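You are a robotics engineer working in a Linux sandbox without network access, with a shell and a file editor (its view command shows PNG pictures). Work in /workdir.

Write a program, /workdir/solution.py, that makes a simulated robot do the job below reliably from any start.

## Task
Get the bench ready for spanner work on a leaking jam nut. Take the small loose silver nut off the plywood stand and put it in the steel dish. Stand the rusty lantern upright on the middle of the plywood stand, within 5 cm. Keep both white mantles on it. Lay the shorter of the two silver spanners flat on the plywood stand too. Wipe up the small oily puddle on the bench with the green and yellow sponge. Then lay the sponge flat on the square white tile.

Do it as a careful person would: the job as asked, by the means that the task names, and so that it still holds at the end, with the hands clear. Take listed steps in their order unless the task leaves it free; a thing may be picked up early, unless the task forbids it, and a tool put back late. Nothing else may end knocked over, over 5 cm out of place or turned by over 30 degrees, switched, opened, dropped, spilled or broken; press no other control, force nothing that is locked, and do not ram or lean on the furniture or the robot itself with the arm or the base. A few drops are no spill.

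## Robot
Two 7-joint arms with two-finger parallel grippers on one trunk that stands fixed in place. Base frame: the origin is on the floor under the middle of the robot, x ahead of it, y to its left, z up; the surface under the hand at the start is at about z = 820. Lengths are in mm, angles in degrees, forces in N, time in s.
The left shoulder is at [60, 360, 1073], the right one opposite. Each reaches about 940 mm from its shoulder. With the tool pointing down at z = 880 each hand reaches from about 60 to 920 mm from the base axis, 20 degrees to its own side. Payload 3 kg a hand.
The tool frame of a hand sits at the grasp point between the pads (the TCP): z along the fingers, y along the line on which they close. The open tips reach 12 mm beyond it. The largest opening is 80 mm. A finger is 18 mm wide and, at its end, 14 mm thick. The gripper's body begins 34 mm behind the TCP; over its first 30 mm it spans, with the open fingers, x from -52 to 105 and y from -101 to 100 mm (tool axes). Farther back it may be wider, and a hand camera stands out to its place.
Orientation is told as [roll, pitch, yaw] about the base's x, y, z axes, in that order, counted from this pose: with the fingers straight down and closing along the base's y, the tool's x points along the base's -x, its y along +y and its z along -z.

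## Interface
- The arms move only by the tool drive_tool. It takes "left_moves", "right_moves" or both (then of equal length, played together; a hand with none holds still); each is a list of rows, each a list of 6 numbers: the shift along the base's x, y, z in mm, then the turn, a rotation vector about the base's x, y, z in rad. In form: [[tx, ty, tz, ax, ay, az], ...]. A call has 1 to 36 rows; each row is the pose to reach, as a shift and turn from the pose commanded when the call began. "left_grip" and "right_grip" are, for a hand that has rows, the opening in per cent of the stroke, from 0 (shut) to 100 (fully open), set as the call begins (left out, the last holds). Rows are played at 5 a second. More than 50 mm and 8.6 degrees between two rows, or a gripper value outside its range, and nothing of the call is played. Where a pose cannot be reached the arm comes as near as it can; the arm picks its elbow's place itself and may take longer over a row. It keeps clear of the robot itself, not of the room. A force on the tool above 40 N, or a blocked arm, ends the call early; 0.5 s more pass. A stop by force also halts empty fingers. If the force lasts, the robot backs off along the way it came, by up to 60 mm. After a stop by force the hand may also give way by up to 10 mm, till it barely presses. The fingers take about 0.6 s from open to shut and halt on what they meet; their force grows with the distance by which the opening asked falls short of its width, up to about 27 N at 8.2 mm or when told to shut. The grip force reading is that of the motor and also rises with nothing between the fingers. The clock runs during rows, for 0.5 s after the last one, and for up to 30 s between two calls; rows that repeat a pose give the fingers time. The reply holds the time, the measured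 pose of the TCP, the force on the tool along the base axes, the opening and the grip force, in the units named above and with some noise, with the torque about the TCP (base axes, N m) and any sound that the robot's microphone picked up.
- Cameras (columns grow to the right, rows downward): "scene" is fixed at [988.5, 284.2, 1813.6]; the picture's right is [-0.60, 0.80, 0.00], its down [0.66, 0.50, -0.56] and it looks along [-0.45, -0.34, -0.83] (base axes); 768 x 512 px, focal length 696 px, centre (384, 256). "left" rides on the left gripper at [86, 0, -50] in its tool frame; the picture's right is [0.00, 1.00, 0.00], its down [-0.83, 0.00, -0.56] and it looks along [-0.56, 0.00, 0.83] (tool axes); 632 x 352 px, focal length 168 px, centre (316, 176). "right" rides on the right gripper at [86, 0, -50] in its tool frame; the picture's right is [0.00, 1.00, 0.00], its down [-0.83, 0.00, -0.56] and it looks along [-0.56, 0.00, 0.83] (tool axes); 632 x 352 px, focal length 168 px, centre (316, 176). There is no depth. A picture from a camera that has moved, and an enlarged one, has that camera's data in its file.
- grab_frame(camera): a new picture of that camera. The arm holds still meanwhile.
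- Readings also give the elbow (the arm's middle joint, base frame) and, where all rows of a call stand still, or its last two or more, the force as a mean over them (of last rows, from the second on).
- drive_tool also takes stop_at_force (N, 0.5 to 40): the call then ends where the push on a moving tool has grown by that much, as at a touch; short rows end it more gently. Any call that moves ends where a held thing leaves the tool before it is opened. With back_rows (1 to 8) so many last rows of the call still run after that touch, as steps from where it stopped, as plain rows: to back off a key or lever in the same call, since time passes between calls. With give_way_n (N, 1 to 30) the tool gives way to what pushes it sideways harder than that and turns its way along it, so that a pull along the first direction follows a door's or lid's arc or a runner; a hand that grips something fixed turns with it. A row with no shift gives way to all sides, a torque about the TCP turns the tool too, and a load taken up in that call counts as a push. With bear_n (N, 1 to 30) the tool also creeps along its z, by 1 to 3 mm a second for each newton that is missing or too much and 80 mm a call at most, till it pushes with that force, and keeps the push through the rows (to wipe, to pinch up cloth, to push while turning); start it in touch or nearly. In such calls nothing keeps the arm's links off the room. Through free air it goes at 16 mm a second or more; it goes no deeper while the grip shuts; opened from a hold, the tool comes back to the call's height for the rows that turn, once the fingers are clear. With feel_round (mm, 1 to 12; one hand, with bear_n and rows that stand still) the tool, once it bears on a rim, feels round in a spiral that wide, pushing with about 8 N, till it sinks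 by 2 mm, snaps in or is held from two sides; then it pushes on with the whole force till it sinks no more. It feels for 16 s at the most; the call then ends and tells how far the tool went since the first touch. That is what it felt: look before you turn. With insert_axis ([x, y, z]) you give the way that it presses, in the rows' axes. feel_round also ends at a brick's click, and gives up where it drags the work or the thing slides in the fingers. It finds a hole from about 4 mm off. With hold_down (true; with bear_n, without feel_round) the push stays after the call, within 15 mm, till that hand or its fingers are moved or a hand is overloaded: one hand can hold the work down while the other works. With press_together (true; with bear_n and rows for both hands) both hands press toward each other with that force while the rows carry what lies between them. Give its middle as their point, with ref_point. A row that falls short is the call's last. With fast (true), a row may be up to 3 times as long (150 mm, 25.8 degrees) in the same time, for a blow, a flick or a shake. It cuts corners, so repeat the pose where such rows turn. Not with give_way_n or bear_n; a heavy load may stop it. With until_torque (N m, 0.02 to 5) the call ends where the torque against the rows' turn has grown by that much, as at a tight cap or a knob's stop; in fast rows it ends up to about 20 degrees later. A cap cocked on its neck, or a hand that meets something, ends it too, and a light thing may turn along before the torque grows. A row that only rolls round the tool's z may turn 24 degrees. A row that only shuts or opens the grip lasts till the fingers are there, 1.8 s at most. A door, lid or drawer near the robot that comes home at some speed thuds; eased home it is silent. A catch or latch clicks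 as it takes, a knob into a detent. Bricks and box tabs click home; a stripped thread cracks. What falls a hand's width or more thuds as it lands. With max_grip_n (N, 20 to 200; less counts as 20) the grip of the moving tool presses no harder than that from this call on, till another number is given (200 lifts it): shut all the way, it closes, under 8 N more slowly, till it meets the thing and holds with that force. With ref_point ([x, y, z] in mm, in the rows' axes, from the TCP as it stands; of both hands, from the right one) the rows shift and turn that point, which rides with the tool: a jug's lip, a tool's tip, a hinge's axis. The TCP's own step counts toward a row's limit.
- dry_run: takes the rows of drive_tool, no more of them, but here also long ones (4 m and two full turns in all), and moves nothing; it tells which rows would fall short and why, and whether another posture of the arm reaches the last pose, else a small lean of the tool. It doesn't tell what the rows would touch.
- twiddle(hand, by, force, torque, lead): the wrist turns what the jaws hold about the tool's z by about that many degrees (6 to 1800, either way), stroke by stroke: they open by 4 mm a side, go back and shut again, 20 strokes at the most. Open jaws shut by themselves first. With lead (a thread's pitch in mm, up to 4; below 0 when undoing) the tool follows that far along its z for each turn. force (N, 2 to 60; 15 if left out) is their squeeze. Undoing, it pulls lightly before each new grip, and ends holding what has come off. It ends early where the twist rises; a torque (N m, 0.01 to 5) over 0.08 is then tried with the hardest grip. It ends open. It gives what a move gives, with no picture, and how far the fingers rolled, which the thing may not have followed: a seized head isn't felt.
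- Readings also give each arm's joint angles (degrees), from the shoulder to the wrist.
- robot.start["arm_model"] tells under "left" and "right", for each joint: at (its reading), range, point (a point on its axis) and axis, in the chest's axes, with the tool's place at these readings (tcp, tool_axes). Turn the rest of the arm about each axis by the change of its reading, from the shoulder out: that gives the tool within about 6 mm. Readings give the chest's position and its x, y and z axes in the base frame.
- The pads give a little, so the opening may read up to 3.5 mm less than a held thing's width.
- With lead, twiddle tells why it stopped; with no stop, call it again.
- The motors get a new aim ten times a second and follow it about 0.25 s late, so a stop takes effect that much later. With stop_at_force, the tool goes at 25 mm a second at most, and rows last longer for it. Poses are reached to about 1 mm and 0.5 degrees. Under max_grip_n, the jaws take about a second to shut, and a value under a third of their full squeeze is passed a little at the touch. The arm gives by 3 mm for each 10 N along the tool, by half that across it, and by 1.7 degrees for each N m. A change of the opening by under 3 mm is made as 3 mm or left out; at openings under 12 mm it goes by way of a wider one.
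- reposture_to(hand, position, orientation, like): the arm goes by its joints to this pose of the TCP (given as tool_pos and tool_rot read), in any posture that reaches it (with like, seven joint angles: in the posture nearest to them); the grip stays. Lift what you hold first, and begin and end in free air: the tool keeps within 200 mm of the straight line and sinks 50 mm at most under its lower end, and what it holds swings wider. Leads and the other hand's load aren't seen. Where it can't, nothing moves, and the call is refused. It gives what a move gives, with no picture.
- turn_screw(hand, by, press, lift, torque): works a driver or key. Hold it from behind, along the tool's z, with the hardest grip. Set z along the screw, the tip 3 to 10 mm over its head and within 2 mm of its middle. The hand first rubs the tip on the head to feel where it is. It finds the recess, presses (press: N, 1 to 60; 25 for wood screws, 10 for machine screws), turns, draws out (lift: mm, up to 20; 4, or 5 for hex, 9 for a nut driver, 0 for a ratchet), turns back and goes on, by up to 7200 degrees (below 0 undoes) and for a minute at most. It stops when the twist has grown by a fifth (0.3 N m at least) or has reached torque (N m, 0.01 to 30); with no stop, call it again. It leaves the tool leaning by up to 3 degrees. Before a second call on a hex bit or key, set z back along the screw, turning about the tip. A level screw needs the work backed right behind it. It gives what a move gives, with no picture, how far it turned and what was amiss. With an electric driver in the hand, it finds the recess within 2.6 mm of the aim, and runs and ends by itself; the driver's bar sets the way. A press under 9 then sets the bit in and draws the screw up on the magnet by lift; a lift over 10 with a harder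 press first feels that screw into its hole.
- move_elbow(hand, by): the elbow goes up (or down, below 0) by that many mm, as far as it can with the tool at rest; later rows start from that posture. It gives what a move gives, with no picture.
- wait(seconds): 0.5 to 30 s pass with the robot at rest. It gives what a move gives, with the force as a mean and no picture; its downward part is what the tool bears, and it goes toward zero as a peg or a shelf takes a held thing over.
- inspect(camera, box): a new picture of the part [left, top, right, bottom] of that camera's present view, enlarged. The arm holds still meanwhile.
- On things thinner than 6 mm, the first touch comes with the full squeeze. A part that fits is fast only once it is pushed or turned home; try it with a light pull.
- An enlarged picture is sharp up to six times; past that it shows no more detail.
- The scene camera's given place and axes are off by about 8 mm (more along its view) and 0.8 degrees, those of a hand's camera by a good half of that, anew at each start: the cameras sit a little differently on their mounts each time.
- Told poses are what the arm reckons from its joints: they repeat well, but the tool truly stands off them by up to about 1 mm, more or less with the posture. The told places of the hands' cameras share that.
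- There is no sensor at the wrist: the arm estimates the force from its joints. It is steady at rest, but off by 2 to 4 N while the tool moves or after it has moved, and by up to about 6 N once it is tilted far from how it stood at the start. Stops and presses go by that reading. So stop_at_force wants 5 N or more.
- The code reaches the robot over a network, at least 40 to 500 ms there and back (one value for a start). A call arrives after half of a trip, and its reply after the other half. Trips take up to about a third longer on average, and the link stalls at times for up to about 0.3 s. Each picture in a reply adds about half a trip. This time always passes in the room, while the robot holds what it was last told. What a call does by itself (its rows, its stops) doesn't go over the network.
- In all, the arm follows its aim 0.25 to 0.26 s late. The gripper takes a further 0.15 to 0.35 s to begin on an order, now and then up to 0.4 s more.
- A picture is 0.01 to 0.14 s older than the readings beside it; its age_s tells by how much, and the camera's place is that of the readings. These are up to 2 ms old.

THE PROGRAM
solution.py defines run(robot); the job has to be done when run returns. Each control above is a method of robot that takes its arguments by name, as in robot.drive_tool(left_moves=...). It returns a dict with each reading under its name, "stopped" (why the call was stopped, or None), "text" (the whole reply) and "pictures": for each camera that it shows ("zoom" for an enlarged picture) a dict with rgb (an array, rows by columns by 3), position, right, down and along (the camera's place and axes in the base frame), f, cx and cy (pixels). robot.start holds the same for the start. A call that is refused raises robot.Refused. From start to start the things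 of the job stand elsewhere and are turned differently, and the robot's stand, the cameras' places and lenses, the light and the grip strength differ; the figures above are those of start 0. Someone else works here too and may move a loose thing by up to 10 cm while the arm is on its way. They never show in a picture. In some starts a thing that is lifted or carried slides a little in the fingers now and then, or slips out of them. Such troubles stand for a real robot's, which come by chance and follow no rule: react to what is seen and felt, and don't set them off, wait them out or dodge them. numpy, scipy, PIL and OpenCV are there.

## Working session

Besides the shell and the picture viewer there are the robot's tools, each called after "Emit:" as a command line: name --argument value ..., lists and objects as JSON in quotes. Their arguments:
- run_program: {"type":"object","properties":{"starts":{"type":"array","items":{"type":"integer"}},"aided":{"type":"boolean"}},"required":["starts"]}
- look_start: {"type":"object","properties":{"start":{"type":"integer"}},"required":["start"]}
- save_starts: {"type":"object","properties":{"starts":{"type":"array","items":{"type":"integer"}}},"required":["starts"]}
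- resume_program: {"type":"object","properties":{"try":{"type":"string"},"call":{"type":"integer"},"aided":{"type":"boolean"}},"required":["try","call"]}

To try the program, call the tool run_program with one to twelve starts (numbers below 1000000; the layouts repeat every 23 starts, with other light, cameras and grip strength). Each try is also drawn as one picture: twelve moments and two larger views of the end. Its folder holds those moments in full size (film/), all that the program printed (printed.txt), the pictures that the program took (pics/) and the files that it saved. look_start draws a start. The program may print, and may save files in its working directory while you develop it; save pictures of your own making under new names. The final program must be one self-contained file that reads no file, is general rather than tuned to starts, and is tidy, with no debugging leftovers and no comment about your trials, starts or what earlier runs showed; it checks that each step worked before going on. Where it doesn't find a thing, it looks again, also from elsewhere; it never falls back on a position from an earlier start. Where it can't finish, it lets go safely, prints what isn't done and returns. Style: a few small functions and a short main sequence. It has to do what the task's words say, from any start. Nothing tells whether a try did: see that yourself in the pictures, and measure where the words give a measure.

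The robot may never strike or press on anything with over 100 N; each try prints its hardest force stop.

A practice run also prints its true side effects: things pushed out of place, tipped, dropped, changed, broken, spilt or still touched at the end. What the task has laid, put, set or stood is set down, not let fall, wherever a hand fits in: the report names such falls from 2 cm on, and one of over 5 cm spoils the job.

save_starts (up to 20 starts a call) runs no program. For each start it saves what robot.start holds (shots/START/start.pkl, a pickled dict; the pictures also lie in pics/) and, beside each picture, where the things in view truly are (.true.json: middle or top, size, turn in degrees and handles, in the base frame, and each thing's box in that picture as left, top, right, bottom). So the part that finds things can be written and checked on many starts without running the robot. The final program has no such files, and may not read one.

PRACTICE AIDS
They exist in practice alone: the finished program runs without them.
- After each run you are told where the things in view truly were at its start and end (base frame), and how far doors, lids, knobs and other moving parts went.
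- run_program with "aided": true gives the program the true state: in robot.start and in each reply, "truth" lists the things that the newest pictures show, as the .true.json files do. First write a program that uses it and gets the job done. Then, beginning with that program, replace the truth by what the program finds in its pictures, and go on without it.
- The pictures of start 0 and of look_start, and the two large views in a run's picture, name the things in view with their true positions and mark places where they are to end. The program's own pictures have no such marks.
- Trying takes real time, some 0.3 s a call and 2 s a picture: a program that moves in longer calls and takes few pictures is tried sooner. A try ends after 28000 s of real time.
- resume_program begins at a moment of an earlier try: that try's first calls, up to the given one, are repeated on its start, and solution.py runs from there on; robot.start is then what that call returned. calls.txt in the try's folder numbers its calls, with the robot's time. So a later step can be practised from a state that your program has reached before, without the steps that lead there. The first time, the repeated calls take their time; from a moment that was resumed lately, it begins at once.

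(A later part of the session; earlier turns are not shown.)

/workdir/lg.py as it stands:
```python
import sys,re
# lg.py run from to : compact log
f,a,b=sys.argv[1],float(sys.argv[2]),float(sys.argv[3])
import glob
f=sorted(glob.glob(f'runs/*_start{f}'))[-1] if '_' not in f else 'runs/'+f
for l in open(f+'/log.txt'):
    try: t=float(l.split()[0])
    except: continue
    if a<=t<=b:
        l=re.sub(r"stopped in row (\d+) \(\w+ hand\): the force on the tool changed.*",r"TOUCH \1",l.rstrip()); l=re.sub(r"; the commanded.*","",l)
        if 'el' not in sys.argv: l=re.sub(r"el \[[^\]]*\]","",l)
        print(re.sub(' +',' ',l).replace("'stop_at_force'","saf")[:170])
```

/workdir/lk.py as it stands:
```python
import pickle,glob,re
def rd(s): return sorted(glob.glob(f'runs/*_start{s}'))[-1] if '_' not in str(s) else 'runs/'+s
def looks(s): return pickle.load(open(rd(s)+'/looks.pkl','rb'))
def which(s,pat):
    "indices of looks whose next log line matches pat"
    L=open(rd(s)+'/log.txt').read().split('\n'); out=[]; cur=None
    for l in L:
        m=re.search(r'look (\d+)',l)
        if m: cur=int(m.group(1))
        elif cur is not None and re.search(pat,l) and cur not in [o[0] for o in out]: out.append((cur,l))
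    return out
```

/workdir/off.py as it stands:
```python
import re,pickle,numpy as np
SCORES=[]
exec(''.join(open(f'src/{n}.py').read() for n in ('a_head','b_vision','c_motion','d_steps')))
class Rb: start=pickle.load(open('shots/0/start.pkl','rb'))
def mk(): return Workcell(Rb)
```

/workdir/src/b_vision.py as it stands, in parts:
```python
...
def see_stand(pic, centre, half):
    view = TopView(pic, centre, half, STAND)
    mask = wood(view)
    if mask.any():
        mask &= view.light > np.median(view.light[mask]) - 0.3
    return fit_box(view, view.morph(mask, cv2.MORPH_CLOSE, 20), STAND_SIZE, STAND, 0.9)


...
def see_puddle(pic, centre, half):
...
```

```bash
cd /workdir && python lg.py 309 0 2000 | grep -v -E "^ ?[0-9.]+ [rl] n" | cut -c1-150; python lg.py 309 0 2000 | tail -40 | cut -c1-150
```

```text
 8.1 look 0 left [540.0 200.0 1063.0] 360
 8.1 see_lantern [454.0 300.0 820.0] yaw 0.0 [] [0.68] 0.2s
 10.9 look 1 right [450.0 -130.0 850.0] 450
 10.9 see_dish [412.0 -332.0 820.0] yaw 0.0 [] [0.71] 0.2s
 10.9 look 2 right [450.0 -130.0 820.0] 450
 10.9 see_stand None [0.72] 0.4s
 14.5 look 3 right [760.0 -100.0 820.0] 440
 14.5 see_stand [696.4 83.2 885.0] yaw 96.0 [340.0 260.0] [0.95] 0.4s
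 14.5 look 4 right [696.4 83.2 890.0] 210
 14.5 see_nut [754.9 142.8 885.0] yaw 0.0 [] [0.55] 0.1s
 14.5 choose 3 [412.0 -332.0 848.0 4.5 0.0] room 38
 14.5 choose 21 [753.0 141.4 897.6 35.9 20.0] room 10
 19.6 look 5 right [754.9 142.8 890.0] 60
 19.6 see_nut [758.1 140.9 885.0] yaw 0.0 [] [0.54] 0.1s
 19.6 choose 21 [756.2 139.5 897.6 35.7 20.0] room 10
 32.8 SETBACK the fingers missed the nut
 36.5 choose 3 [412.0 -332.0 848.0 4.5 0.0] room 38
 41.1 look 6 right [412.0 -332.0 850.0] 110
 41.1 see_dish [412.0 -334.4 820.0] yaw 0.0 [] [0.76] 0.1s
 41.1 choose 3 [412.0 -334.4 848.0 4.2 0.0] room 38
 43.0 look 7 right [412.0 -334.4 848.0] 70
 43.0 nut_is_in_dish False [0.76] 20.2s
 46.2 look 8 right [696.4 83.2 890.0] 210
 46.2 see_nut None [] 0.2s
 46.2 look 9 right [445.0 -476.0 825.0] 184.0
 46.2 see_nut None [] 0.2s
 46.2 look 10 right [445.0 -200.0 825.0] 184.0
 46.2 see_nut None [] 0.2s
 46.2 look 11 right [445.0 76.0 825.0] 184.0
 46.2 see_nut None [0.17 0.2 0.22] 0.3s
 46.2 look 12 right [675.0 -476.0 825.0] 184.0
 46.2 see_nut None [] 0.2s
 46.2 look 13 right [675.0 -200.0 825.0] 184.0
 46.2 see_nut None [] 0.2s
 46.2 look 14 right [675.0 76.0 825.0] 184.0
 46.2 see_nut None [] 0.3s
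 54.0 look 15 right [696.4 83.2 890.0] 210
 54.0 see_nut [678.5 203.3 885.0] yaw 0.0 [] [0.52] 0.1s
 54.0 choose 3 [412.0 -334.4 848.0 4.2 0.0] room 38
 54.0 choose 21 [676.7 201.7 897.6 42.3 20.0] room 10
 59.0 look 16 right [678.5 203.3 890.0] 60
 59.0 see_nut [681.8 200.2 885.0] yaw 0.0 [] [0.53] 0.1s
 59.0 choose 21 [680.0 198.6 897.6 42.0 20.0] room 10
 95.8 put_nut_in_dish None [0.17 0.2 0.22 0.52 0.53] 125.9s
 95.8 choose 3 [412.0 -334.4 848.0 4.2 0.0] room 38
 96.9 look 17 right [412.0 -334.4 850.0] 110
 96.9 see_dish [412.0 -334.4 820.0] yaw 0.0 [] [0.76] 0.2s
 96.9 choose 3 [412.0 -334.4 848.0 4.2 0.0] room 38
 96.9 look 18 right [412.0 -334.4 848.0] 70
 96.9 nut_is_in_dish True [0.76] 8.8s
 96.9 choose 1 [452.1 300.8 1112.3 -23.5 45.0] room 178
 104.0 look 19 left [454.0 300.0 1063.0] 100
 104.0 see_lantern [452.1 299.7 820.0] yaw 0.0 [] [0.67] 0.1s
 104.0 choose 1 [450.1 300.6 1112.3 -23.5 45.0] room 178
 108.7 look 20 left [452.1 299.7 1063.0] 100
 116.7 look 21 left [450.5 300.7 1224.7] 50
 116.7 rod_shows True [0.1] 0.0s
 133.4 stand_lantern None [0.67 0.54 0.1 ] 94.9s
 133.4 choose 1 [705.2 106.3 1177.3 -23.5 45.0] room 160
 133.4 look 22 left [707.1 105.4 1128.0] 100
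 133.4 see_lantern [707.4 105.4 885.0] yaw 0.0 [] [0.2 0.6] 0.3s
 133.4 choose 1 [705.5 106.3 1177.3 -23.5 45.0] room 160
 133.4 look 23 left [707.4 105.4 1085.0] 70
 133.4 count_mantles 2 [] 0.0s
 133.4 lantern_is_on_stand True [0.2 0.6] 5.6s
 140.5 look 24 right [450.0 -130.0 823.0] 450
 140.5 see_spanner [304.0 -66.0 820.0] yaw 104.0 [130.0 8.0] [0.88] 1.0s
 140.5 choose 7 [310.8 -93.2 833.0 104.0 0.0] room 23
 147.7 look 25 right [304.0 -66.0 823.0] 100
 147.7 see_spanner [306.0 -65.4 820.0] yaw 103.0 [130.0 8.0] [0.86] 0.3s
 147.7 choose 7 [312.3 -92.7 833.0 103.0 0.0] room 23
 163.1 choose 509 [639.2 -53.8 899.0 32.0 0.0] room 23
 177.7 lay_spanner None [0.88 0.86] 100.0s
 177.7 look 26 right [663.2 -39.2 888.0] 110
 177.7 see_spanner [662.6 -39.2 885.0] yaw 31.0 [130.0 8.0] [0.03 0.87] 0.5s
 177.7 spanner_is_on_stand True [0.03 0.87] 3.0s
 182.3 look 27 right [450.0 -130.0 820.0] 450
 182.3 see_puddle [641.0 -1.2 820.0] yaw 107.1 [78.1 43.2] [] 0.0s
 182.3 SETBACK no pose in reach leaves the hand room
 182.3 puddle_is_gone False [] 0.0s
 182.3 look 28 right [450.0 -130.0 820.0] 450
 182.3 see_puddle [644.0 3.0 820.0] yaw 90.0 [78.0 52.0] [] 0.0s
 182.3 SETBACK no pose in reach leaves the hand room
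 182.3 puddle_is_gone False [] 0.0s
 182.3 look 29 right [450.0 -130.0 820.0] 450
 182.3 see_puddle [642.8 0.4 820.0] yaw 116.6 [76.9 44.7] [] 0.0s
 182.3 SETBACK no pose in reach leaves the hand room
 182.3 puddle_is_gone False [] 0.0s
 182.3 look 30 right [450.0 -130.0 820.0] 450
 182.3 see_puddle [472.6 127.5 820.0] yaw 120.1 [72.9 42.9] [] 0.0s
 182.3 choose 1 [472.6 127.5 841.0 6.0 0.0] room 31
 188.2 look 31 right [472.6 127.5 820.0] 100
 188.2 see_puddle [472.8 123.9 820.0] yaw 118.1 [76.4 47.4] [] 0.0s
 188.2 choose 1 [472.8 123.9 841.0 6.0 0.0] room 31
 193.4 look 32 right [450.0 -130.0 820.0] 450
 193.4 see_tile [811.3 -230.7 826.0] yaw 12.0 [90.0 90.0] [0.96] 0.1s
 193.4 look 33 right [450.0 -130.0 852.0] 450
 193.4 see_sponge [341.0 72.0 820.0] yaw 15.0 [90.0 60.0] [0.99] 0.1s
 193.4 choose 6 [341.0 72.0 842.0 15.0 0.0] room 32
 198.3 look 34 right [341.0 72.0 852.0] 90
 198.3 see_sponge [342.6 70.3 820.0] yaw 15.0 [90.0 60.0] [1.] 0.2s
 198.3 choose 6 [342.6 70.3 842.0 15.0 0.0] room 32
 245.8 wipe_puddle None [0.96 0.99 1. ] 210.7s
 249.2 look 35 right [472.8 123.9 820.0] 80
 249.2 see_puddle None [] 0.0s
 249.2 puddle_is_gone True [] 15.4s
 249.2 choose 33 [811.3 -230.7 848.0 12.0 -0.1] room 38
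 259.1 look 36 right [811.3 -230.7 826.0] 100
 259.1 see_tile [813.8 -234.8 826.0] yaw 12.0 [90.0 90.0] [0.96] 0.3s
 259.1 choose 33 [813.8 -234.8 848.0 -78.0 -0.1] room 36
 280.3 lay_sponge None [0.96] 100.4s
 280.3 look 37 right [813.8 -234.8 826.0] 110
 280.3 see_sponge [814.4 -236.2 820.0] yaw 101.0 [90.0 60.0] [0.91] 0.2s
 280.3 sponge_is_on_tile True [0.91] 2.5s
 193.4 choose 6 [341.0 72.0 842.0 15.0 0.0] room 32
 198.3 r n14 [340.8 72.7 981.7 14.8 0.0] op 31.9 gf 0.0 F [0.7 -1.3 0.8] 
 198.3 look 34 right [341.0 72.0 852.0] 90
 198.3 see_sponge [342.6 70.3 820.0] yaw 15.0 [90.0 60.0] [1.] 0.2s
 198.3 choose 6 [342.6 70.3 842.0 15.0 0.0] room 32
 200.7 r n1 {'right_grip': 100.0} [340.9 72.8 981.4 15.2 0.0] op 79.8 gf 0.1 F [0.3 -1.6 0.3] 
 203.0 r n7 [342.5 70.5 882.6 14.7 -0.1] op 79.8 gf 0.0 F [-0.6 -0.5 0.7] 
 207.9 r n20 {saf: 6} [343.2 70.4 842.0 15.2 -0.1] op 79.8 gf 0.1 F [0.4 -0.8 1.8] 
 210.1 r n1 {'right_grip': 50.0} [343.3 70.5 841.7 15.2 -0.1] op 41.8 gf 7.6 F [0.5 -0.5 3.1] 
 213.0 r n10 [343.0 70.0 929.6 15.2 -0.1] op 41.4 gf 6.7 F [-1.0 0.5 -1.0] 
 215.9 r n10 [469.8 52.7 886.4 6.1 0.0] op 41.4 gf 6.2 F [0.1 0.0 1.3] 
 221.7 r n23 {saf: 6} [470.3 54.1 840.1 6.1 0.1] op 41.8 gf 7.5 F [-0.8 -0.1 3.6] TOUCH 23
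 225.3 r n14 {'bear_n': 6} [456.7 190.9 839.1 5.5 -0.1] op 41.8 gf 7.6 F [0.5 -4.4 5.9] 
 229.0 r n14 {'bear_n': 6} [479.6 57.1 837.6 6.2 -0.2] op 41.8 gf 7.2 F [-1.3 4.8 5.9] 
 232.7 r n14 [466.2 190.1 837.1 6.1 -0.3] op 41.8 gf 8.0 F [0.4 -4.9 7.2] 
 236.4 r n14 [489.1 57.8 837.4 5.8 -0.1] op 41.4 gf 6.9 F [-1.1 3.4 6.6] 
 240.0 r n14 [476.5 192.6 837.2 5.8 -0.0] op 41.8 gf 7.5 F [1.8 -4.1 5.2] 
 243.7 r n14 [468.8 55.3 836.9 6.3 0.0] op 41.4 gf 6.6 F [-1.0 2.9 3.8] 
 245.8 r n6 [468.9 53.8 905.1 6.3 -0.3] op 41.4 gf 7.3 F [0.0 -0.9 -1.5] 
 245.8 wipe_puddle None [0.96 0.99 1. ] 210.7s
 249.2 r n13 [472.8 123.9 1071.1 6.0 0.1] op 41.4 gf 6.4 F [-0.9 -1.1 -0.4] 
 249.2 look 35 right [472.8 123.9 820.0] 80
 249.2 see_puddle None [] 0.0s
 249.2 puddle_is_gone True [] 15.4s
 249.2 choose 33 [811.3 -230.7 848.0 12.0 -0.1] room 38
 252.9 r n11 [520.1 -20.5 1069.8 8.8 0.0] op 41.4 gf 7.0 F [2.0 0.1 -0.7] 
 259.1 r n26 [811.6 -229.9 1067.9 12.2 -0.0] op 41.4 gf 6.6 F [0.5 -0.4 0.6] 
 259.1 look 36 right [811.3 -230.7 826.0] 100
 259.1 see_tile [813.8 -234.8 826.0] yaw 12.0 [90.0 90.0] [0.96] 0.3s
 259.1 choose 33 [813.8 -234.8 848.0 -78.0 -0.1] room 36
 265.0 r n21 [813.7 -234.9 1067.7 -77.9 -0.1] op 41.4 gf 6.9 F [0.8 0.1 0.9] 
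 267.9 r n10 [814.0 -235.4 930.1 -77.9 0.0] op 41.4 gf 6.7 F [0.1 -2.3 2.0] 
 276.0 r n36 {saf: 6} [814.0 -234.6 844.5 -77.9 -0.4] op 41.8 gf 7.0 F [1.5 -1.3 3.2] 
 277.7 r n1 {'right_grip': 100.0} [813.9 -234.9 843.0 -78.4 -0.4] op 79.8 gf 0.0 F [2.3 -0.3 -0.1] 
 280.3 r n9 [813.6 -235.4 983.6 -78.4 -0.4] op 79.8 gf 0.1 F [0.0 -1.3 -0.4] 
 280.3 lay_sponge None [0.96] 100.4s
 280.3 look 37 right [813.8 -234.8 826.0] 110
 280.3 see_sponge [814.4 -236.2 820.0] yaw 101.0 [90.0 60.0] [0.91] 0.2s
 280.3 sponge_is_on_tile True [0.91] 2.5s
 285.6 r n18 [400.0 -330.4 1299.5 0.1 -0.0] op 79.8 gf 0.1 F [2.0 -1.5 -0.5] 
```

View /workdir/runs/023_start309/film.png

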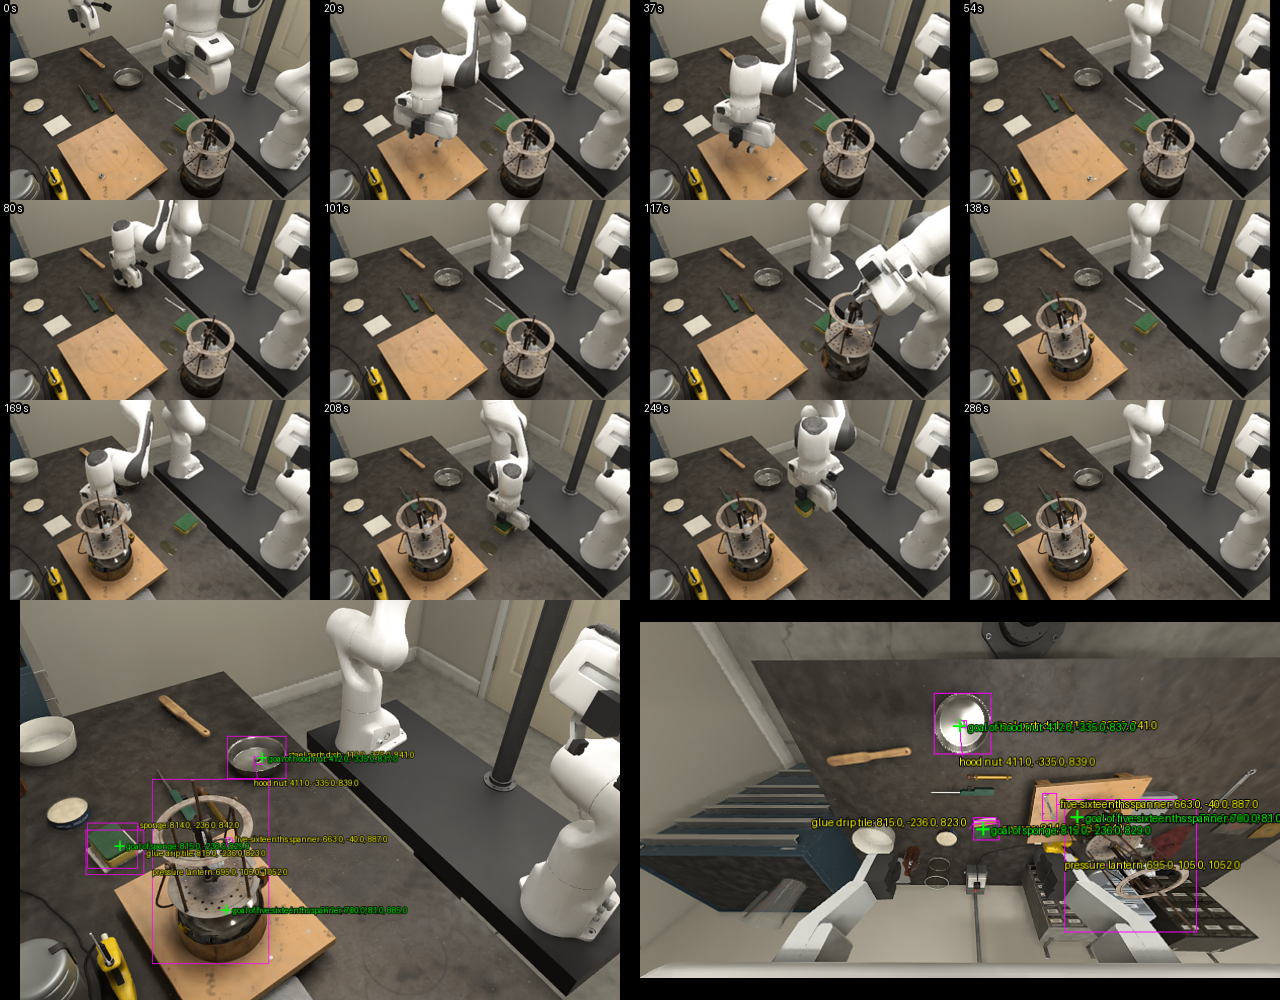

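```bash
cd /workdir && python - <<'E'
from t20 import *
P=looks(309)
for i in (2,27,28,29,30):
    print(i,see_puddle(*P[i]) if i>2 else see_stand(*P[i]))
E
echo; cat runs/023_start300/printed.txt; python lg.py 300 0 2000 | grep -n -B8 -A22 "left the tool" | cut -c1-170 | head -60
```

```text
2 Thing(pos=array([693.33333333,  85.        , 885.        ]), yaw=96, size=(340.0, 260.0))
27 Thing(pos=array([472.20004272, 127.6000061 , 820.        ]), yaw=116.56505012512207, size=(74.23745727539062, 41.14365005493164))
28 Thing(pos=array([472.29248047, 127.27359009, 820.        ]), yaw=119.05460548400879, size=(73.04069519042969, 42.93083190917969))
29 Thing(pos=array([471.7170105 , 127.50944519, 820.        ]), yaw=119.05460739135742, size=(72.06940460205078, 42.15380096435547))
30 Thing(pos=array([472.56225586, 127.48342133, 820.        ]), yaw=120.06858444213867, size=(72.87800598144531, 42.906925201416016))

Setback: stopped in row 5 (right hand): the held thing left the tool; the commanded pose is now the measured one
Setback: stopped in row 4 (right hand): the held thing left the tool; the commanded pose is now the measured one
Setback: stopped in row 9 (left hand): the held thing left the tool; the commanded pose is now the measured one
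The job is done.
38- 60.0 see_nut [651.0 45.6 885.0] yaw 0.0 [] [0.62] 0.1s
39- 60.0 choose 21 [651.0 45.6 898.0 34.5 0.0] room 23
40- 61.6 r n1 {'right_grip': 50.0} [651.4 45.4 1038.0 34.4 -0.1] op 40.0 gf 0.1 F [1.9 2.8 -0.5] 
41- 63.6 r n7 [651.1 45.9 938.3 34.4 -0.1] op 40.0 gf 0.1 F [0.0 1.4 0.3] 
42- 68.8 r n22 {saf: 6} [651.4 46.0 897.3 34.4 0.0] op 40.0 gf 0.1 F [2.3 2.4 0.0] TOUCH 22
43- 69.7 r n1 [651.1 45.3 898.7 34.3 0.1] op 40.0 gf 0.0 F [2.0 2.5 1.3] 
44- 70.9 r n1 {'right_grip': 0.0} [651.0 45.5 898.9 34.4 0.1] op 15.3 gf 40.7 F [1.9 3.1 1.8] 
45- 72.4 r n4 [651.6 45.3 930.1 34.3 -0.0] op 15.3 gf 40.9 F [1.9 3.2 1.4] 
46: 73.9 r n22 [630.0 22.7 930.6 32.8 0.3] op 0.0 gf 32.2 F [1.8 4.4 -1.8] stopped in row 5 (right hand): the held thing left the tool
47: 73.9 SETBACK stopped in row 5 (right hand): the held thing left the tool
48- 75.2 r n1 {'right_grip': 50.0} [629.9 22.7 930.4 32.8 0.2] op 40.0 gf 0.1 F [1.2 3.9 -1.1] 
49- 77.3 r n7 [629.6 22.3 1039.9 32.8 0.2] op 40.0 gf 0.1 F [0.9 2.4 0.3] 
50- 77.3 choose 3 [354.0 -267.0 848.0 17.6 0.0] room 38
51- 80.8 r n14 [353.9 -266.5 988.2 17.7 0.3] op 40.0 gf 0.1 F [1.1 5.1 0.7] 
52- 80.8 look 6 right [354.0 -267.0 850.0] 110
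53- 80.8 see_dish [353.6 -269.2 820.0] yaw 0.0 [] [0.74] 0.1s
54- 80.8 choose 3 [353.6 -269.2 848.0 17.2 0.0] room 38
55- 80.8 look 7 right [353.6 -269.2 848.0] 70
56- 80.8 nut_is_in_dish False [0.74] 9.3s
57- 84.5 r n12 [399.9 -150.2 1329.9 -0.1 0.1] op 40.0 gf 0.1 F [1.9 4.6 -0.5] 
58- 84.5 look 8 right [697.0 90.0 890.0] 210
59- 84.5 see_nut [641.0 44.6 885.0] yaw 0.0 [] [0.57] 0.1s
60- 84.5 choose 3 [353.6 -269.2 848.0 17.2 0.0] room 38
61- 84.5 choose 21 [641.0 44.6 898.0 34.9 0.0] room 23
62- 88.4 r n14 [640.9 44.3 1038.4 34.9 -0.5] op 40.0 gf 0.0 F [-0.1 3.2 0.9] 
63- 88.4 look 9 right [641.0 44.6 890.0] 60
64- 88.4 see_nut [640.6 38.1 885.0] yaw 0.0 [] [0.64] 0.1s
65- 88.4 choose 21 [640.6 38.1 898.0 34.4 0.0] room 23
66- 89.8 r n1 [641.1 38.0 1037.6 34.3 0.3] op 40.0 gf 0.0 F [0.7 3.0 1.2] 
67- 91.8 r n7 [640.4 38.6 938.5 34.3 0.1] op 40.0 gf 0.0 F [1.5 2.1 0.5] 
68- 96.9 r n22 {saf: 6} [640.5 38.2 897.2 34.6 -0.2] op 40.0 gf 0.1 F [1.7 2.3 2.0] TOUCH 22
69- 97.8 r n1 [640.7 38.2 898.3 34.6 -0.2] op 40.0 gf 0.0 F [1.1 2.3 1.2] 
70- 99.2 r n1 {'right_grip': 0.0} [640.7 38.2 898.3 34.6 -0.2] op 15.4 gf 41.2 F [1.0 2.4 1.3] 
71: 100.7 r n4 [640.5 38.2 930.1 34.6 -0.2] op 0.0 gf 31.9 F [1.4 2.1 2.6] stopped in row 4 (right hand): the held thing left the tool
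72: 100.7 SETBACK stopped in row 4 (right hand): the held thing left the tool
73- 102.2 r n1 {'right_grip': 50.0} [640.5 38.3 930.2 34.6 -0.2] op 40.0 gf 0.1 F [1.3 2.1 2.7] 
74- 104.2 r n7 [640.5 38.3 1040.7 34.6 -0.2] op 40.0 gf 0.1 F [-0.8 3.6 -0.6] 
75- 104.2 choose 3 [353.6 -269.2 848.0 17.2 0.0] room 38
76- 107.8 r n14 [353.7 -269.8 987.5 17.1 0.1] op 40.0 gf 0.1 F [0.6 2.3 2.0] 
77- 107.8 look 10 right [353.6 -269.2 850.0] 110
78- 107.8 see_dish [353.9 -268.9 820.0] yaw 0.0 [] [0.75] 0.2s
79- 107.8 choose 3 [353.9 -268.9 848.0 17.2 0.0] room 38
80- 107.8 look 11 right [353.9 -268.9 848.0] 70
81- 107.8 nut_is_in_dish False [0.75] 12.9s
82- 111.6 r n12 [400.4 -149.3 1329.9 0.0 -0.1] op 40.0 gf 0.1 F [1.3 3.1 1.5] 
83- 111.6 look 12 right [697.0 90.0 890.0] 210
84- 111.6 see_nut [645.4 48.2 885.0] yaw 0.0 [] [0.58] 0.1s
85- 111.6 choose 3 [353.9 -268.9 848.0 17.2 0.0] room 38
86- 111.6 choose 21 [645.4 48.2 898.0 34.9 0.0] room 23
87- 115.6 r n15 [645.1 48.3 1037.2 34.8 0.1] op 40.0 gf 0.2 F [0.9 3.4 2.7] 
88- 115.6 look 13 right [645.4 48.2 890.0] 60
89- 115.6 see_nut [645.4 41.6 885.0] yaw 0.0 [] [0.61] 0.1s
90- 115.6 choose 21 [645.4 41.6 898.0 34.4 0.0] room 23
91- 116.8 r n1 [645.5 41.7 1039.4 34.7 -0.2] op 40.0 gf 0.1 F [1.0 4.1 0.8] 
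92- 118.8 r n7 [645.3 41.4 937.6 34.2 0.1] op 40.0 gf 0.1 F [1.4 3.2 0.2] 
93- 123.8 r n21 {saf: 6} [646.1 41.5 897.4 34.7 0.0] op 40.0 gf 0.4 F [1.6 3.1 1.2] TOUCH 21
94- 124.7 r n1 [645.8 41.7 898.6 34.7 0.1] op 40.0 gf 0.1 F [0.9 3.7 1.5] 
--
113- 151.1 look 16 left [452.0 300.0 1063.0] 100
114- 151.1 see_lantern [450.3 300.6 820.0] yaw 0.0 [] [0.73] 0.1s
```

```bash
cd /workdir && cat runs/023_start306/printed.txt; grep -n -i -E "40|force" runs/023_start306/calls.txt | head -5; python lg.py 306 0 2000 | awk '{ if (match($0,/F \[[^]]*\]/)) { s=substr($0,RSTART+3,RLENGTH-4); split(s,a," "); if (a[1]^2+a[2]^2+a[3]^2>130 || $0 ~ /stopped/) print } }' | cut -c1-200; echo; cat runs/023_start310/printed.txt; python lg.py 310 0 2000 | grep -n -A300 "spanner_is_on_stand True" | cut -c1-150
```

```text
Setback: stopped in row 10 (right hand): the held thing left the tool; the commanded pose is now the measured one
The job is done.
22:22 40.2 s drive_tool
40:40 71.9 s drive_tool
72:72 140.2 s drive_tool
 36.7 r n10 [377.6 -295.7 888.4 11.8 -0.3] op 0.0 gf 17.1 F [1.7 0.2 -1.1] stopped in row 10 (right hand): the held thing left the tool
 93.4 r n22 {saf: 6} [297.0 -72.9 832.4 -45.1 -0.1] op 31.9 gf 0.0 F [-0.1 -1.3 3.7] stopped in row 20 (right hand): the force on the tool passed its limit at 40 N (the r

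Setback: the fingers missed the sponge
Setback: the fingers missed the sponge
The job is done.
113: 172.8 spanner_is_on_stand True [0.04 0.87] 2.3s
114- 177.6 r n15 [399.9 -150.1 1330.2 0.1 -0.2] op 31.7 gf 0.0 F [-0.4 0.2 -1.6] 
115- 177.6 look 17 right [450.0 -130.0 820.0] 450
116- 177.6 see_puddle [574.6 120.8 820.0] yaw 116.6 [76.0 44.7] [] 0.1s
117- 177.6 choose 1 [574.6 120.8 841.0 6.0 0.0] room 31
118- 181.8 r n14 [574.8 121.2 1070.9 5.7 -0.1] op 31.7 gf 0.0 F [1.9 -1.2 0.0] 
119- 181.8 look 18 right [574.6 120.8 820.0] 100
120- 181.8 see_puddle [572.2 120.3 820.0] yaw 110.0 [81.4 50.6] [] 0.0s
121- 181.8 choose 1 [572.2 120.3 841.0 6.0 0.0] room 31
122- 185.9 r n14 [399.9 -150.7 1330.1 0.3 0.2] op 31.7 gf 0.1 F [1.0 0.6 -1.7] 
123- 185.9 look 19 right [450.0 -130.0 820.0] 450
124- 185.9 see_tile [836.0 -358.0 826.0] yaw 49.0 [90.0 90.0] [0.99] 0.1s
125- 185.9 look 20 right [450.0 -130.0 852.0] 450
126- 185.9 see_sponge [434.0 123.0 820.0] yaw 13.0 [90.0 60.0] [0.98] 0.2s
127- 185.9 choose 6 [434.0 123.0 842.0 13.0 8.0] room 32
128- 191.0 r n15 [415.2 118.7 980.9 13.1 8.0] op 31.7 gf 0.0 F [1.9 -1.1 1.5] 
129- 191.0 look 21 right [434.0 123.0 852.0] 90
130- 191.0 see_sponge [433.0 125.0 820.0] yaw 12.0 [90.0 60.0] [0.99] 0.3s
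131- 191.0 choose 6 [433.0 125.0 842.0 12.0 8.0] room 32
132- 193.2 r n1 {'right_grip': 100.0} [415.4 118.6 980.9 13.0 8.0] op 80.0 gf 0.1 F [2.0 -1.0 1.4] 
133- 195.4 r n7 [432.8 125.3 882.0 11.9 7.9] op 80.0 gf 0.0 F [0.6 -0.5 2.8] 
134- 200.3 r n20 {saf: 6} [433.1 125.1 841.3 11.9 8.3] op 80.0 gf 0.0 F [1.6 0.4 0.7] 
135- 201.9 r n1 {'right_grip': 50.0} [432.4 125.0 842.2 12.0 8.3] op 32.8 gf 9.6 F [2.3 -0.1 1.3] stopped in row 1 (right hand): the held thing left t
136- 201.9 SETBACK the fingers missed the sponge
137- 203.3 r n1 {'right_grip': 100.0} [432.2 125.2 842.1 12.0 8.3] op 79.7 gf 0.1 F [2.3 -0.2 0.9] 
138- 205.5 r n7 [416.8 121.8 950.3 11.9 8.3] op 79.7 gf 0.0 F [1.4 0.0 -1.0] 
139- 205.5 puddle_is_gone False [] 0.0s
140- 209.5 r n16 [400.1 -149.8 1330.3 0.2 0.1] op 79.7 gf 0.1 F [0.5 0.2 -2.1] 
141- 209.5 look 22 right [450.0 -130.0 852.0] 450
142- 209.5 see_sponge [433.3 122.7 820.0] yaw 13.0 [90.0 60.0] [0.98] 0.2s
143- 209.5 choose 6 [433.3 122.7 842.0 13.0 8.0] room 32
144- 213.9 r n15 [413.7 118.1 981.6 12.7 7.9] op 79.7 gf 0.1 F [-0.8 -0.5 1.4] 
145- 213.9 look 23 right [433.3 122.7 852.0] 90
146- 213.9 see_sponge [432.0 124.4 820.0] yaw 12.0 [90.0 60.0] [1.] 0.2s
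147- 213.9 choose 6 [432.0 124.4 842.0 12.0 8.0] room 32
148- 216.9 r n7 [432.4 124.3 881.1 12.2 7.7] op 79.7 gf 0.1 F [1.8 -0.6 1.0] 
149- 221.7 r n20 {saf: 6} [432.4 124.4 842.5 12.2 8.2] op 79.7 gf 0.0 F [2.0 0.6 1.5] 
150- 223.3 r n1 {'right_grip': 50.0} [432.5 124.5 842.3 12.1 8.2] op 32.6 gf 10.6 F [0.7 -1.9 2.5] stopped in row 1 (right hand): the held thing left 
151- 223.3 SETBACK the fingers missed the sponge
152- 224.7 r n1 {'right_grip': 100.0} [432.4 124.4 842.2 12.1 8.2] op 79.7 gf 0.1 F [0.7 -2.0 2.2] 
153- 226.8 r n7 [417.5 120.8 951.4 12.1 8.2] op 79.7 gf 0.1 F [-0.1 0.8 -0.7] 
154- 226.8 puddle_is_gone False [] 0.0s
155- 230.8 r n16 [400.1 -149.6 1329.9 0.0 0.1] op 79.7 gf 0.1 F [0.0 -0.1 -0.6] 
156- 230.8 look 24 right [450.0 -130.0 852.0] 450
157- 230.8 see_sponge [434.0 122.0 820.0] yaw 12.0 [90.0 60.0] [0.98] 0.1s
158- 230.8 choose 6 [434.0 122.0 842.0 12.0 8.0] room 32
159- 235.2 r n15 [414.0 118.2 979.9 12.0 7.7] op 79.7 gf 0.1 F [0.3 -1.1 2.1] 
160- 235.2 look 25 right [434.0 122.0 852.0] 90
161- 235.2 see_sponge [432.2 123.5 820.0] yaw 12.0 [90.0 60.0] [0.99] 0.2s
162- 235.2 choose 6 [432.2 123.5 842.0 12.0 8.0] room 32
163- 238.0 r n7 [431.9 123.3 882.5 12.0 8.2] op 79.7 gf 0.0 F [-1.2 0.3 1.0] 
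164- 242.8 r n20 {saf: 6} [433.0 123.0 842.4 12.0 8.2] op 79.7 gf 0.0 F [-0.1 -0.9 0.4] 
165- 244.1 r n1 {'right_grip': 50.0} [433.0 122.9 842.7 12.0 8.2] op 39.0 gf 8.2 F [0.1 -1.0 1.4] stopped in row 1 (right hand): the held thing left t
166- 246.9 r n10 [433.1 123.2 929.3 12.0 8.2] op 39.0 gf 7.9 F [1.5 -0.7 -0.7] 
167- 250.1 r n12 [569.5 47.0 886.8 6.4 8.0] op 39.0 gf 7.2 F [0.2 0.2 0.6] 
168- 255.5 r n23 {saf: 6} [570.2 47.3 840.8 5.8 8.5] op 39.0 gf 8.3 F [2.0 0.0 2.9] TOUCH 23
169- 259.3 r n15 {'bear_n': 6} [556.3 189.8 838.5 5.6 8.1] op 39.2 gf 8.1 F [0.9 -5.0 6.8] 
170- 263.1 r n15 {'bear_n': 6} [577.7 52.7 837.7 6.1 8.5] op 39.2 gf 8.0 F [-0.2 5.6 5.2] 
171- 266.7 r n14 [566.4 188.2 837.1 5.9 7.9] op 39.2 gf 7.7 F [-0.4 -5.1 4.7] 
172- 270.3 r n14 [588.5 52.5 837.0 6.2 8.4] op 39.0 gf 7.8 F [0.7 5.6 5.0] 
173- 273.9 r n14 [576.1 189.7 836.8 6.0 8.0] op 39.2 gf 8.5 F [-0.5 -5.1 5.7] 
174- 277.7 r n15 [567.9 51.0 837.0 6.1 8.2] op 39.0 gf 7.7 F [1.2 4.1 5.6] 
175- 279.7 r n6 [568.2 48.0 904.1 6.1 8.1] op 39.0 gf 7.5 F [2.1 -0.2 -2.7] 
176- 279.7 wipe_puddle None [0.98 0.99] 219.0s
177- 283.1 r n13 [572.8 120.6 1070.8 6.2 0.3] op 39.0 gf 7.5 F [-0.6 -0.9 0.1] 
178- 283.1 look 26 right [572.2 120.3 820.0] 80
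179- 283.1 see_puddle None [] 0.0s
180- 283.1 puddle_is_gone True [] 14.3s
181- 283.1 choose 30 [836.0 -358.0 848.0 -41.0 8.2] room 38
182- 285.4 r n5 [599.2 59.9 1069.9 6.2 0.3] op 39.0 gf 7.3 F [0.8 1.1 0.5] 
183- 292.8 r n33 [812.3 -338.0 1065.8 -41.1 7.8] op 39.0 gf 7.2 F [1.1 0.1 -0.4] 
184- 292.8 look 27 right [836.0 -358.0 826.0] 100
185- 292.8 see_tile [837.6 -357.1 826.0] yaw 49.0 [90.0 90.0] [0.98] 0.2s
186- 292.8 choose 30 [837.6 -357.1 848.0 -41.0 8.2] room 38
187- 296.2 r n10 [838.4 -356.2 930.4 -41.1 8.1] op 39.0 gf 7.2 F [1.7 -1.2 1.1] 
188- 304.2 r n36 {saf: 6} [837.1 -357.7 842.5 -41.0 8.4] op 39.0 gf 7.5 F [-0.1 -2.6 2.5] 
189- 306.1 r n1 {'right_grip': 100.0} [837.0 -357.6 842.4 -41.0 8.4] op 80.0 gf 0.1 F [-0.3 -2.5 2.3] 
190- 308.7 r n9 [822.2 -343.9 980.8 -41.1 8.5] op 80.0 gf 0.0 F [0.1 -0.3 -0.2] 
191- 308.7 lay_sponge None [0.98] 85.8s
192- 308.7 look 28 right [837.6 -357.1 826.0] 110
193- 308.7 see_sponge [837.9 -357.8 820.0] yaw 139.0 [90.0 60.0] [0.99] 0.2s
194- 308.7 sponge_is_on_tile False [0.99] 2.4s
195- 314.2 r n20 [399.3 -149.8 1330.4 -0.0 0.2] op 80.0 gf 0.1 F [3.0 -0.8 1.3] 
196- 314.2 look 29 right [450.0 -130.0 852.0] 450
197- 314.2 see_sponge [836.9 -358.7 820.0] yaw 135.0 [90.0 60.0] [0.76] 0.1s
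198- 314.2 choose 6 [836.9 -358.7 842.0 -45.0 8.0] room 32
199- 319.7 r n20 [823.6 -345.2 980.3 -44.8 7.8] op 80.0 gf 0.0 F [-0.7 -0.4 0.5] 
200- 319.7 look 30 right [836.9 -358.7 852.0] 90
201- 319.7 see_sponge [837.9 -357.9 820.0] yaw 139.0 [90.0 60.0] [0.99] 0.2s
202- 319.7 choose 6 [837.9 -357.9 842.0 -41.0 8.0] room 32
203- 321.4 r n1 [823.5 -345.2 980.8 -41.3 8.1] op 80.0 gf 0.1 F [1.2 -0.9 1.2] 
204- 323.6 r n7 [837.2 -357.4 881.9 -40.9 7.7] op 80.0 gf 0.1 F [3.0 -1.5 1.5] 
205- 328.4 r n20 {saf: 6} [838.4 -357.9 842.4 -40.9 8.0] op 80.0 gf 0.2 F [0.4 -1.6 1.7] 
206- 329.8 r n1 {'right_grip': 50.0} [838.3 -357.8 842.9 -40.9 8.0] op 39.4 gf 7.5 F [0.2 -1.6 2.2] stopped in row 1 (right hand): the held thing left
207- 332.6 r n10 [838.1 -358.2 930.2 -40.9 8.0] op 39.4 gf 7.3 F [1.4 -1.5 -1.5] 
208- 332.6 choose 30 [837.6 -357.1 848.0 -41.0 8.0] room 38
209- 335.4 r n10 [814.7 -336.5 1065.7 -40.8 8.1] op 39.4 gf 7.1 F [1.4 -0.3 -1.9] 
210- 335.4 look 31 right [837.6 -357.1 826.0] 100
211- 335.4 see_tile None [0.47 0.57 0.6 ] 0.5s
212- 335.4 look 32 right [837.6 -357.1 826.0] 220
213- 335.4 see_tile [819.4 -446.2 826.0] yaw 49.0 [90.0 90.0] [0.96] 0.1s
214- 335.4 choose 33 [819.4 -446.2 848.0 -41.0 8.0] room 38
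215- 339.1 r n7 [796.5 -426.2 1066.5 -40.8 8.1] op 39.4 gf 7.3 F [0.5 0.8 -0.3] 
216- 339.1 look 33 right [819.4 -446.2 826.0] 100
217- 339.1 see_tile [819.7 -446.0 826.0] yaw 48.0 [90.0 90.0] [0.98] 0.2s
218- 339.1 choose 30 [819.7 -446.0 848.0 -42.0 8.0] room 38
219- 342.6 r n10 [819.6 -446.6 929.2 -42.5 7.8] op 39.4 gf 7.0 F [0.7 0.0 1.5] 
220- 350.4 r n35 {saf: 6} [820.1 -445.9 846.4 -42.1 8.2] op 39.4 gf 7.3 F [0.4 -0.6 6.7] 
221- 352.6 r n1 {'right_grip': 100.0} [820.1 -445.8 846.1 -42.1 8.0] op 79.4 gf 0.1 F [-0.1 -0.7 3.2] 
222- 355.2 r n9 [805.5 -432.6 982.2 -42.0 8.1] op 79.4 gf 0.0 F [0.8 -0.9 -1.6] 
223- 355.2 lay_sponge None [0.76 0.99 0.47 0.57 0.6 0.96 0.98] 111.7s
224- 355.2 look 34 right [819.7 -446.0 826.0] 110
225- 355.2 see_sponge [822.7 -448.6 820.0] yaw 138.0 [90.0 60.0] [0.86] 0.2s
226- 355.2 sponge_is_on_tile True [0.86] 2.1s
227- 360.3 r n18 [399.1 -329.6 1299.7 0.0 0.0] op 79.4 gf 0.1 F [3.5 -2.0 0.9] 
```

```bash
cd /workdir && grep "passed its limit" runs/023_start306/log.txt | cut -c1-420; python lg.py 306 80 100 | cut -c1-150; echo; python lg.py 300 150 260 | cut -c1-170; grep -l "passed its limit" runs/*/log.txt | wc -l; grep -h "passed its limit" runs/02*/log.txt | cut -c1-110
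```

```text
  93.4 r n22 {'stop_at_force': 6} [297.0 -72.9 832.4 -45.1 -0.1] op 31.9 gf 0.0 F [-0.1 -1.3 3.7] el [155.0 -314.1 1381.8] stopped in row 20 (right hand): the force on the tool passed its limit at 40 N (the readings are from after the stop); the commanded pose is now the m 
 80.7 r n6 [400.5 -149.3 1330.1 0.0 -0.1] op 40.0 gf 0.0 F [0.4 -3.0 -0.3] 
 80.7 look 12 right [450.0 -130.0 823.0] 450
 80.7 see_spanner [316.0 -94.0 820.0] yaw 135.0 [130.0 8.0] [0.91] 0.8s
 80.7 choose 14 [296.2 -74.2 833.0 -45.0 0.0] room 23
 85.0 r n13 [296.2 -75.0 973.2 -45.2 0.1] op 40.0 gf 0.1 F [1.0 -1.4 -0.8] 
 85.0 look 13 right [316.0 -94.0 823.0] 100
 85.0 see_spanner [316.7 -92.8 820.0] yaw 135.0 [130.0 8.0] [0.87] 0.3s
 85.0 choose 14 [296.9 -73.0 833.0 -45.0 0.0] room 23
 86.8 r n1 {'right_grip': 40.0} [295.9 -75.0 972.9 -45.1 0.1] op 31.9 gf 0.0 F [1.0 -1.5 -0.6] 
 88.8 r n7 [297.5 -72.9 873.0 -44.6 -0.1] op 31.9 gf 0.1 F [0.1 -2.0 0.9] 
 93.4 r n22 {saf: 6} [297.0 -72.9 832.4 -45.1 -0.1] op 31.9 gf 0.0 F [-0.1 -1.3 3.7] stopped in row 20 (right hand): the force on the tool passed its 
 94.2 r n1 [296.6 -72.9 833.3 -45.1 -0.1] op 31.9 gf 0.0 F [0.5 -1.9 0.2] 
 95.5 r n1 {'right_grip': 0.0} [296.6 -72.9 833.3 -45.1 -0.1] op 7.9 gf 21.7 F [0.5 -1.9 0.2] 
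 98.3 r n11 [296.5 -72.4 930.1 -45.1 -0.1] op 7.9 gf 21.9 F [-0.2 -1.9 -0.8] 
 98.3 choose 512 [638.2 -108.4 899.0 36.0 0.0] room 23

 151.1 l n8 [358.5 339.7 1211.7 -23.1 45.2] op 40.4 gf 0.1 F [-1.3 -1.4 1.9] 
 151.1 look 16 left [452.0 300.0 1063.0] 100
 151.1 see_lantern [450.3 300.6 820.0] yaw 0.0 [] [0.73] 0.1s
 151.1 choose 1 [448.4 301.4 1112.3 -23.0 45.0] room 178
 152.7 l n1 {'left_grip': 75.0} [358.6 339.8 1211.5 -23.1 45.2] op 60.4 gf 0.1 F [-1.3 -1.5 2.0] 
 154.8 l n7 [412.7 316.8 1151.1 -23.2 44.6] op 60.4 gf 0.1 F [0.4 -0.8 2.3] 
 154.8 look 17 left [450.3 300.6 1063.0] 100
 156.9 l n6 [449.2 300.8 1113.0 -22.6 45.1] op 60.4 gf 0.1 F [-1.1 -1.8 2.2] 
 158.6 l n1 {'left_grip': 0.0} [449.0 301.2 1112.1 -22.6 45.1] op 4.6 gf 41.1 F [-1.5 -2.3 1.9] 
 160.8 l n13 [448.4 302.0 1191.1 -23.0 45.5] op 0.0 gf 31.3 F [-0.6 -1.7 0.9] stopped in row 9 (left hand): the held thing left the tool
 160.8 SETBACK stopped in row 9 (left hand): the held thing left the tool
 162.3 l n1 {'left_grip': 75.0} [448.4 302.0 1191.4 -23.0 45.5] op 60.1 gf 0.1 F [-1.2 -1.7 0.5] 
 164.3 l n7 [375.9 332.5 1267.8 -22.9 45.5] op 60.1 gf 0.1 F [0.5 -2.4 0.7] 
 164.3 choose 1 [448.4 301.4 1112.3 -23.0 45.0] room 178
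 165.4 l n2 [357.2 340.1 1211.7 -23.0 44.9] op 60.1 gf 0.1 F [-0.2 -2.6 2.6] 
 165.4 look 18 left [450.3 300.6 1063.0] 100
 165.4 see_lantern [455.3 299.4 820.0] yaw 0.0 [] [0.72] 0.1s
 165.4 choose 1 [453.4 300.3 1112.3 -23.0 45.0] room 178
 166.7 l n1 [362.5 338.6 1211.1 -23.0 44.7] op 60.1 gf 0.1 F [-1.2 -1.8 1.9] 
 166.7 lantern_is_on_stand False [0.72] 7.2s
 166.7 choose 1 [453.4 300.3 1112.3 -23.0 45.0] room 178
 166.7 look 19 left [455.3 299.4 1063.0] 100
 166.7 see_lantern [455.3 299.4 820.0] yaw 0.0 [] [0.73] 0.1s
 166.7 choose 1 [453.4 300.3 1112.3 -23.0 45.0] room 178
 169.1 l n7 [417.5 315.4 1151.8 -23.0 45.4] op 60.1 gf 0.0 F [-0.4 -1.0 2.3] 
 169.1 look 20 left [455.3 299.4 1063.0] 100
 171.3 l n6 [453.2 300.5 1111.8 -23.0 44.7] op 60.1 gf 0.0 F [-1.9 -0.7 2.5] 
 172.8 l n1 {'left_grip': 0.0} [453.1 300.7 1111.8 -23.0 44.7] op 4.6 gf 40.7 F [-1.7 -0.4 1.9] 
 176.1 l n13 [453.8 300.2 1224.1 -23.1 45.2] op 4.6 gf 40.7 F [-0.8 -1.8 -6.6] 
 176.1 look 21 left [453.8 300.2 1224.1] 50
 176.1 rod_shows True [0.11] 0.0s
 177.1 l n1 [453.7 300.3 1225.2 -23.1 45.3] op 4.6 gf 41.0 F [-0.6 -1.2 -6.0] 
 181.8 l n20 [705.5 113.0 1225.3 -23.0 45.0] op 4.6 gf 41.1 F [-0.2 -0.1 -7.0] 
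 185.3 l n24 {saf: 6} [706.0 113.1 1190.7 -23.0 45.0] op 4.6 gf 41.1 F [0.7 -2.4 -3.6] TOUCH 14
 186.7 l n13 {saf: 6} [705.6 113.1 1190.7 -23.0 45.1] op 4.6 gf 41.0 F [1.1 -2.5 -3.0] TOUCH 4
 188.1 l n13 {saf: 6} [705.5 113.3 1190.7 -23.1 45.1] op 4.6 gf 40.8 F [0.4 -1.3 -3.6] TOUCH 4
 189.6 l n1 {'left_grip': 75.0} [706.1 113.3 1190.9 -22.9 45.0] op 59.8 gf 0.0 F [-0.9 -2.2 2.0] 
 192.0 l n9 [614.3 151.6 1289.7 -22.9 45.0] op 59.8 gf 0.0 F [0.7 -1.4 0.9] 
 192.0 stand_lantern None [0.73 0.55 0.11] 65.4s
 192.0 choose 1 [705.8 113.1 1177.3 -23.0 45.0] room 161
 192.9 l n1 [614.8 151.4 1276.3 -22.9 45.1] op 59.8 gf 0.0 F [0.2 -2.3 3.6] 
 192.9 look 22 left [707.7 112.2 1128.0] 100
 192.9 see_lantern [708.6 112.8 885.0] yaw 0.0 [] [0.18 0.64] 0.2s
 192.9 choose 1 [706.6 113.6 1177.3 -23.0 45.0] room 160
 192.9 look 23 left [708.6 112.8 1085.0] 70
 192.9 count_mantles 2 [] 0.0s
 192.9 lantern_is_on_stand True [0.18 0.64] 7.0s
 197.7 l n13 [330.9 419.5 1300.1 -10.1 11.8] op 59.8 gf 0.1 F [-0.5 -0.3 1.2] 
 199.6 r n6 [399.7 -149.7 1329.6 -0.1 0.1] op 40.4 gf 0.0 F [2.4 2.8 1.1] 
 199.6 look 24 right [450.0 -130.0 823.0] 450
 199.6 see_spanner [360.0 38.0 820.0] yaw 20.0 [130.0 8.0] [0.91] 0.6s
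 199.6 choose 14 [333.7 28.4 833.0 20.0 0.0] room 23
 204.0 r n14 [334.2 28.3 973.7 19.9 -0.1] op 40.4 gf 0.0 F [0.8 1.8 0.2] 
 204.0 look 25 right [360.0 38.0 823.0] 100
 204.0 see_spanner [362.5 33.8 820.0] yaw 18.0 [130.0 8.0] [0.88] 0.3s
 204.0 choose 14 [335.9 25.2 833.0 18.0 0.0] room 23
 205.4 r n1 [335.4 25.1 972.6 18.4 0.1] op 40.4 gf 0.1 F [0.3 3.5 2.3] 
 206.5 r n1 {'right_grip': 40.0} [335.4 25.1 972.6 18.4 0.1] op 32.5 gf 0.1 F [0.4 3.6 2.2] 
 208.6 r n7 [336.0 25.2 872.6 17.9 0.1] op 32.5 gf 0.2 F [-0.3 2.4 0.3] 
 213.2 r n21 {saf: 6} [336.0 25.6 832.6 17.9 -0.1] op 32.5 gf 0.0 F [0.6 2.2 1.1] TOUCH 20
 214.0 r n1 [336.2 25.3 833.9 17.9 0.1] op 32.5 gf 0.0 F [2.2 1.1 1.5] 
 215.3 r n1 {'right_grip': 0.0} [336.2 25.3 833.9 17.9 0.1] op 7.6 gf 41.3 F [2.3 1.1 1.4] 
 218.2 r n11 [335.3 25.1 930.4 17.9 -0.0] op 7.6 gf 41.1 F [1.9 2.9 -0.4] 
 218.2 choose 512 [636.5 -45.1 899.0 36.0 0.0] room 23
 223.9 r n23 [637.0 -44.7 929.3 35.8 -0.1] op 7.6 gf 41.1 F [3.7 3.7 -0.2] 
 227.9 r n18 {saf: 6} [637.1 -45.5 899.0 36.3 0.0] op 7.6 gf 40.5 F [0.4 3.8 -0.3] TOUCH 17
 229.2 r n1 {'right_grip': 40.0} [637.1 -45.5 899.0 36.3 0.0] op 31.6 gf 0.0 F [0.3 3.6 -0.7] 
 231.7 r n9 [636.6 -45.3 1038.6 36.3 -0.0] op 31.6 gf 0.1 F [2.4 2.1 -0.2] 
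 231.7 lay_spanner None [0.91 0.88] 65.0s
 231.7 look 26 right [659.2 -28.7 888.0] 110
 231.7 see_spanner [657.6 -28.1 885.0] yaw 37.0 [130.0 8.0] [0.04 0.93] 0.5s
 231.7 spanner_is_on_stand True [0.04 0.93] 2.0s
 235.7 r n13 [400.2 -149.7 1330.3 0.0 0.0] op 31.6 gf 0.0 F [1.3 1.6 0.4] 
 235.7 look 27 right [450.0 -130.0 820.0] 450
 235.7 see_puddle [475.7 128.2 820.0] yaw 122.3 [88.3 52.3] [] 0.0s
 235.7 choose 1 [475.7 128.2 841.0 6.0 0.0] room 31
 239.2 r n13 [475.9 127.9 1071.1 5.6 -0.0] op 31.6 gf 0.1 F [2.6 2.9 -0.7] 
 239.2 look 28 right [475.7 128.2 820.0] 100
 239.2 see_puddle [475.1 120.3 820.0] yaw 123.4 [89.7 59.5] [] 0.0s
 239.2 choose 1 [475.1 120.3 841.0 6.0 0.0] room 31
 240.4 r n1 [475.2 120.6 1070.7 6.1 -0.1] op 31.6 gf 0.0 F [1.0 3.7 0.9] 
 243.7 r n13 [400.1 -149.9 1330.2 0.3 0.0] op 31.6 gf 0.0 F [1.0 2.7 -0.2] 
 243.7 look 29 right [450.0 -130.0 820.0] 450
 243.7 see_tile [831.0 -271.0 826.0] yaw 88.0 [90.0 90.0] [0.98] 0.2s
 243.7 look 30 right [450.0 -130.0 852.0] 450
 243.7 see_sponge [295.0 148.0 820.0] yaw 90.0 [90.0 60.0] [0.98] 0.1s
 243.7 choose 3 [295.0 148.0 842.0 90.0 8.0] room 32
 249.3 r n21 [294.4 127.9 980.3 89.6 7.9] op 31.6 gf 0.1 F [1.5 2.9 0.7] 
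 249.3 look 31 right [295.0 148.0 852.0] 90
 249.3 see_sponge [297.0 141.8 820.0] yaw 87.0 [90.0 60.0] [0.99] 0.2s
 249.3 choose 3 [297.0 141.8 842.0 87.0 8.0] room 32
 250.6 r n1 [296.5 122.3 980.3 87.2 8.1] op 31.6 gf 0.0 F [1.2 4.0 2.2] 
 252.3 r n1 {'right_grip': 100.0} [296.6 122.1 980.3 87.2 8.1] op 80.0 gf 0.1 F [1.2 4.3 2.0] 
 254.4 r n7 [296.4 141.9 882.2 87.2 8.1] op 80.0 gf 0.1 F [1.7 2.9 3.1] 
 259.0 r n20 {saf: 6} [297.6 141.9 842.4 86.8 8.1] op 80.0 gf 0.1 F [0.2 3.6 0.6] 
5
  93.4 r n22 {'stop_at_force': 6} [297.0 -72.9 832.4 -45.1 -0.1] op 31.9 gf 0.0 F [-0.1 -1.3 3.7] el [155.0 -3
```

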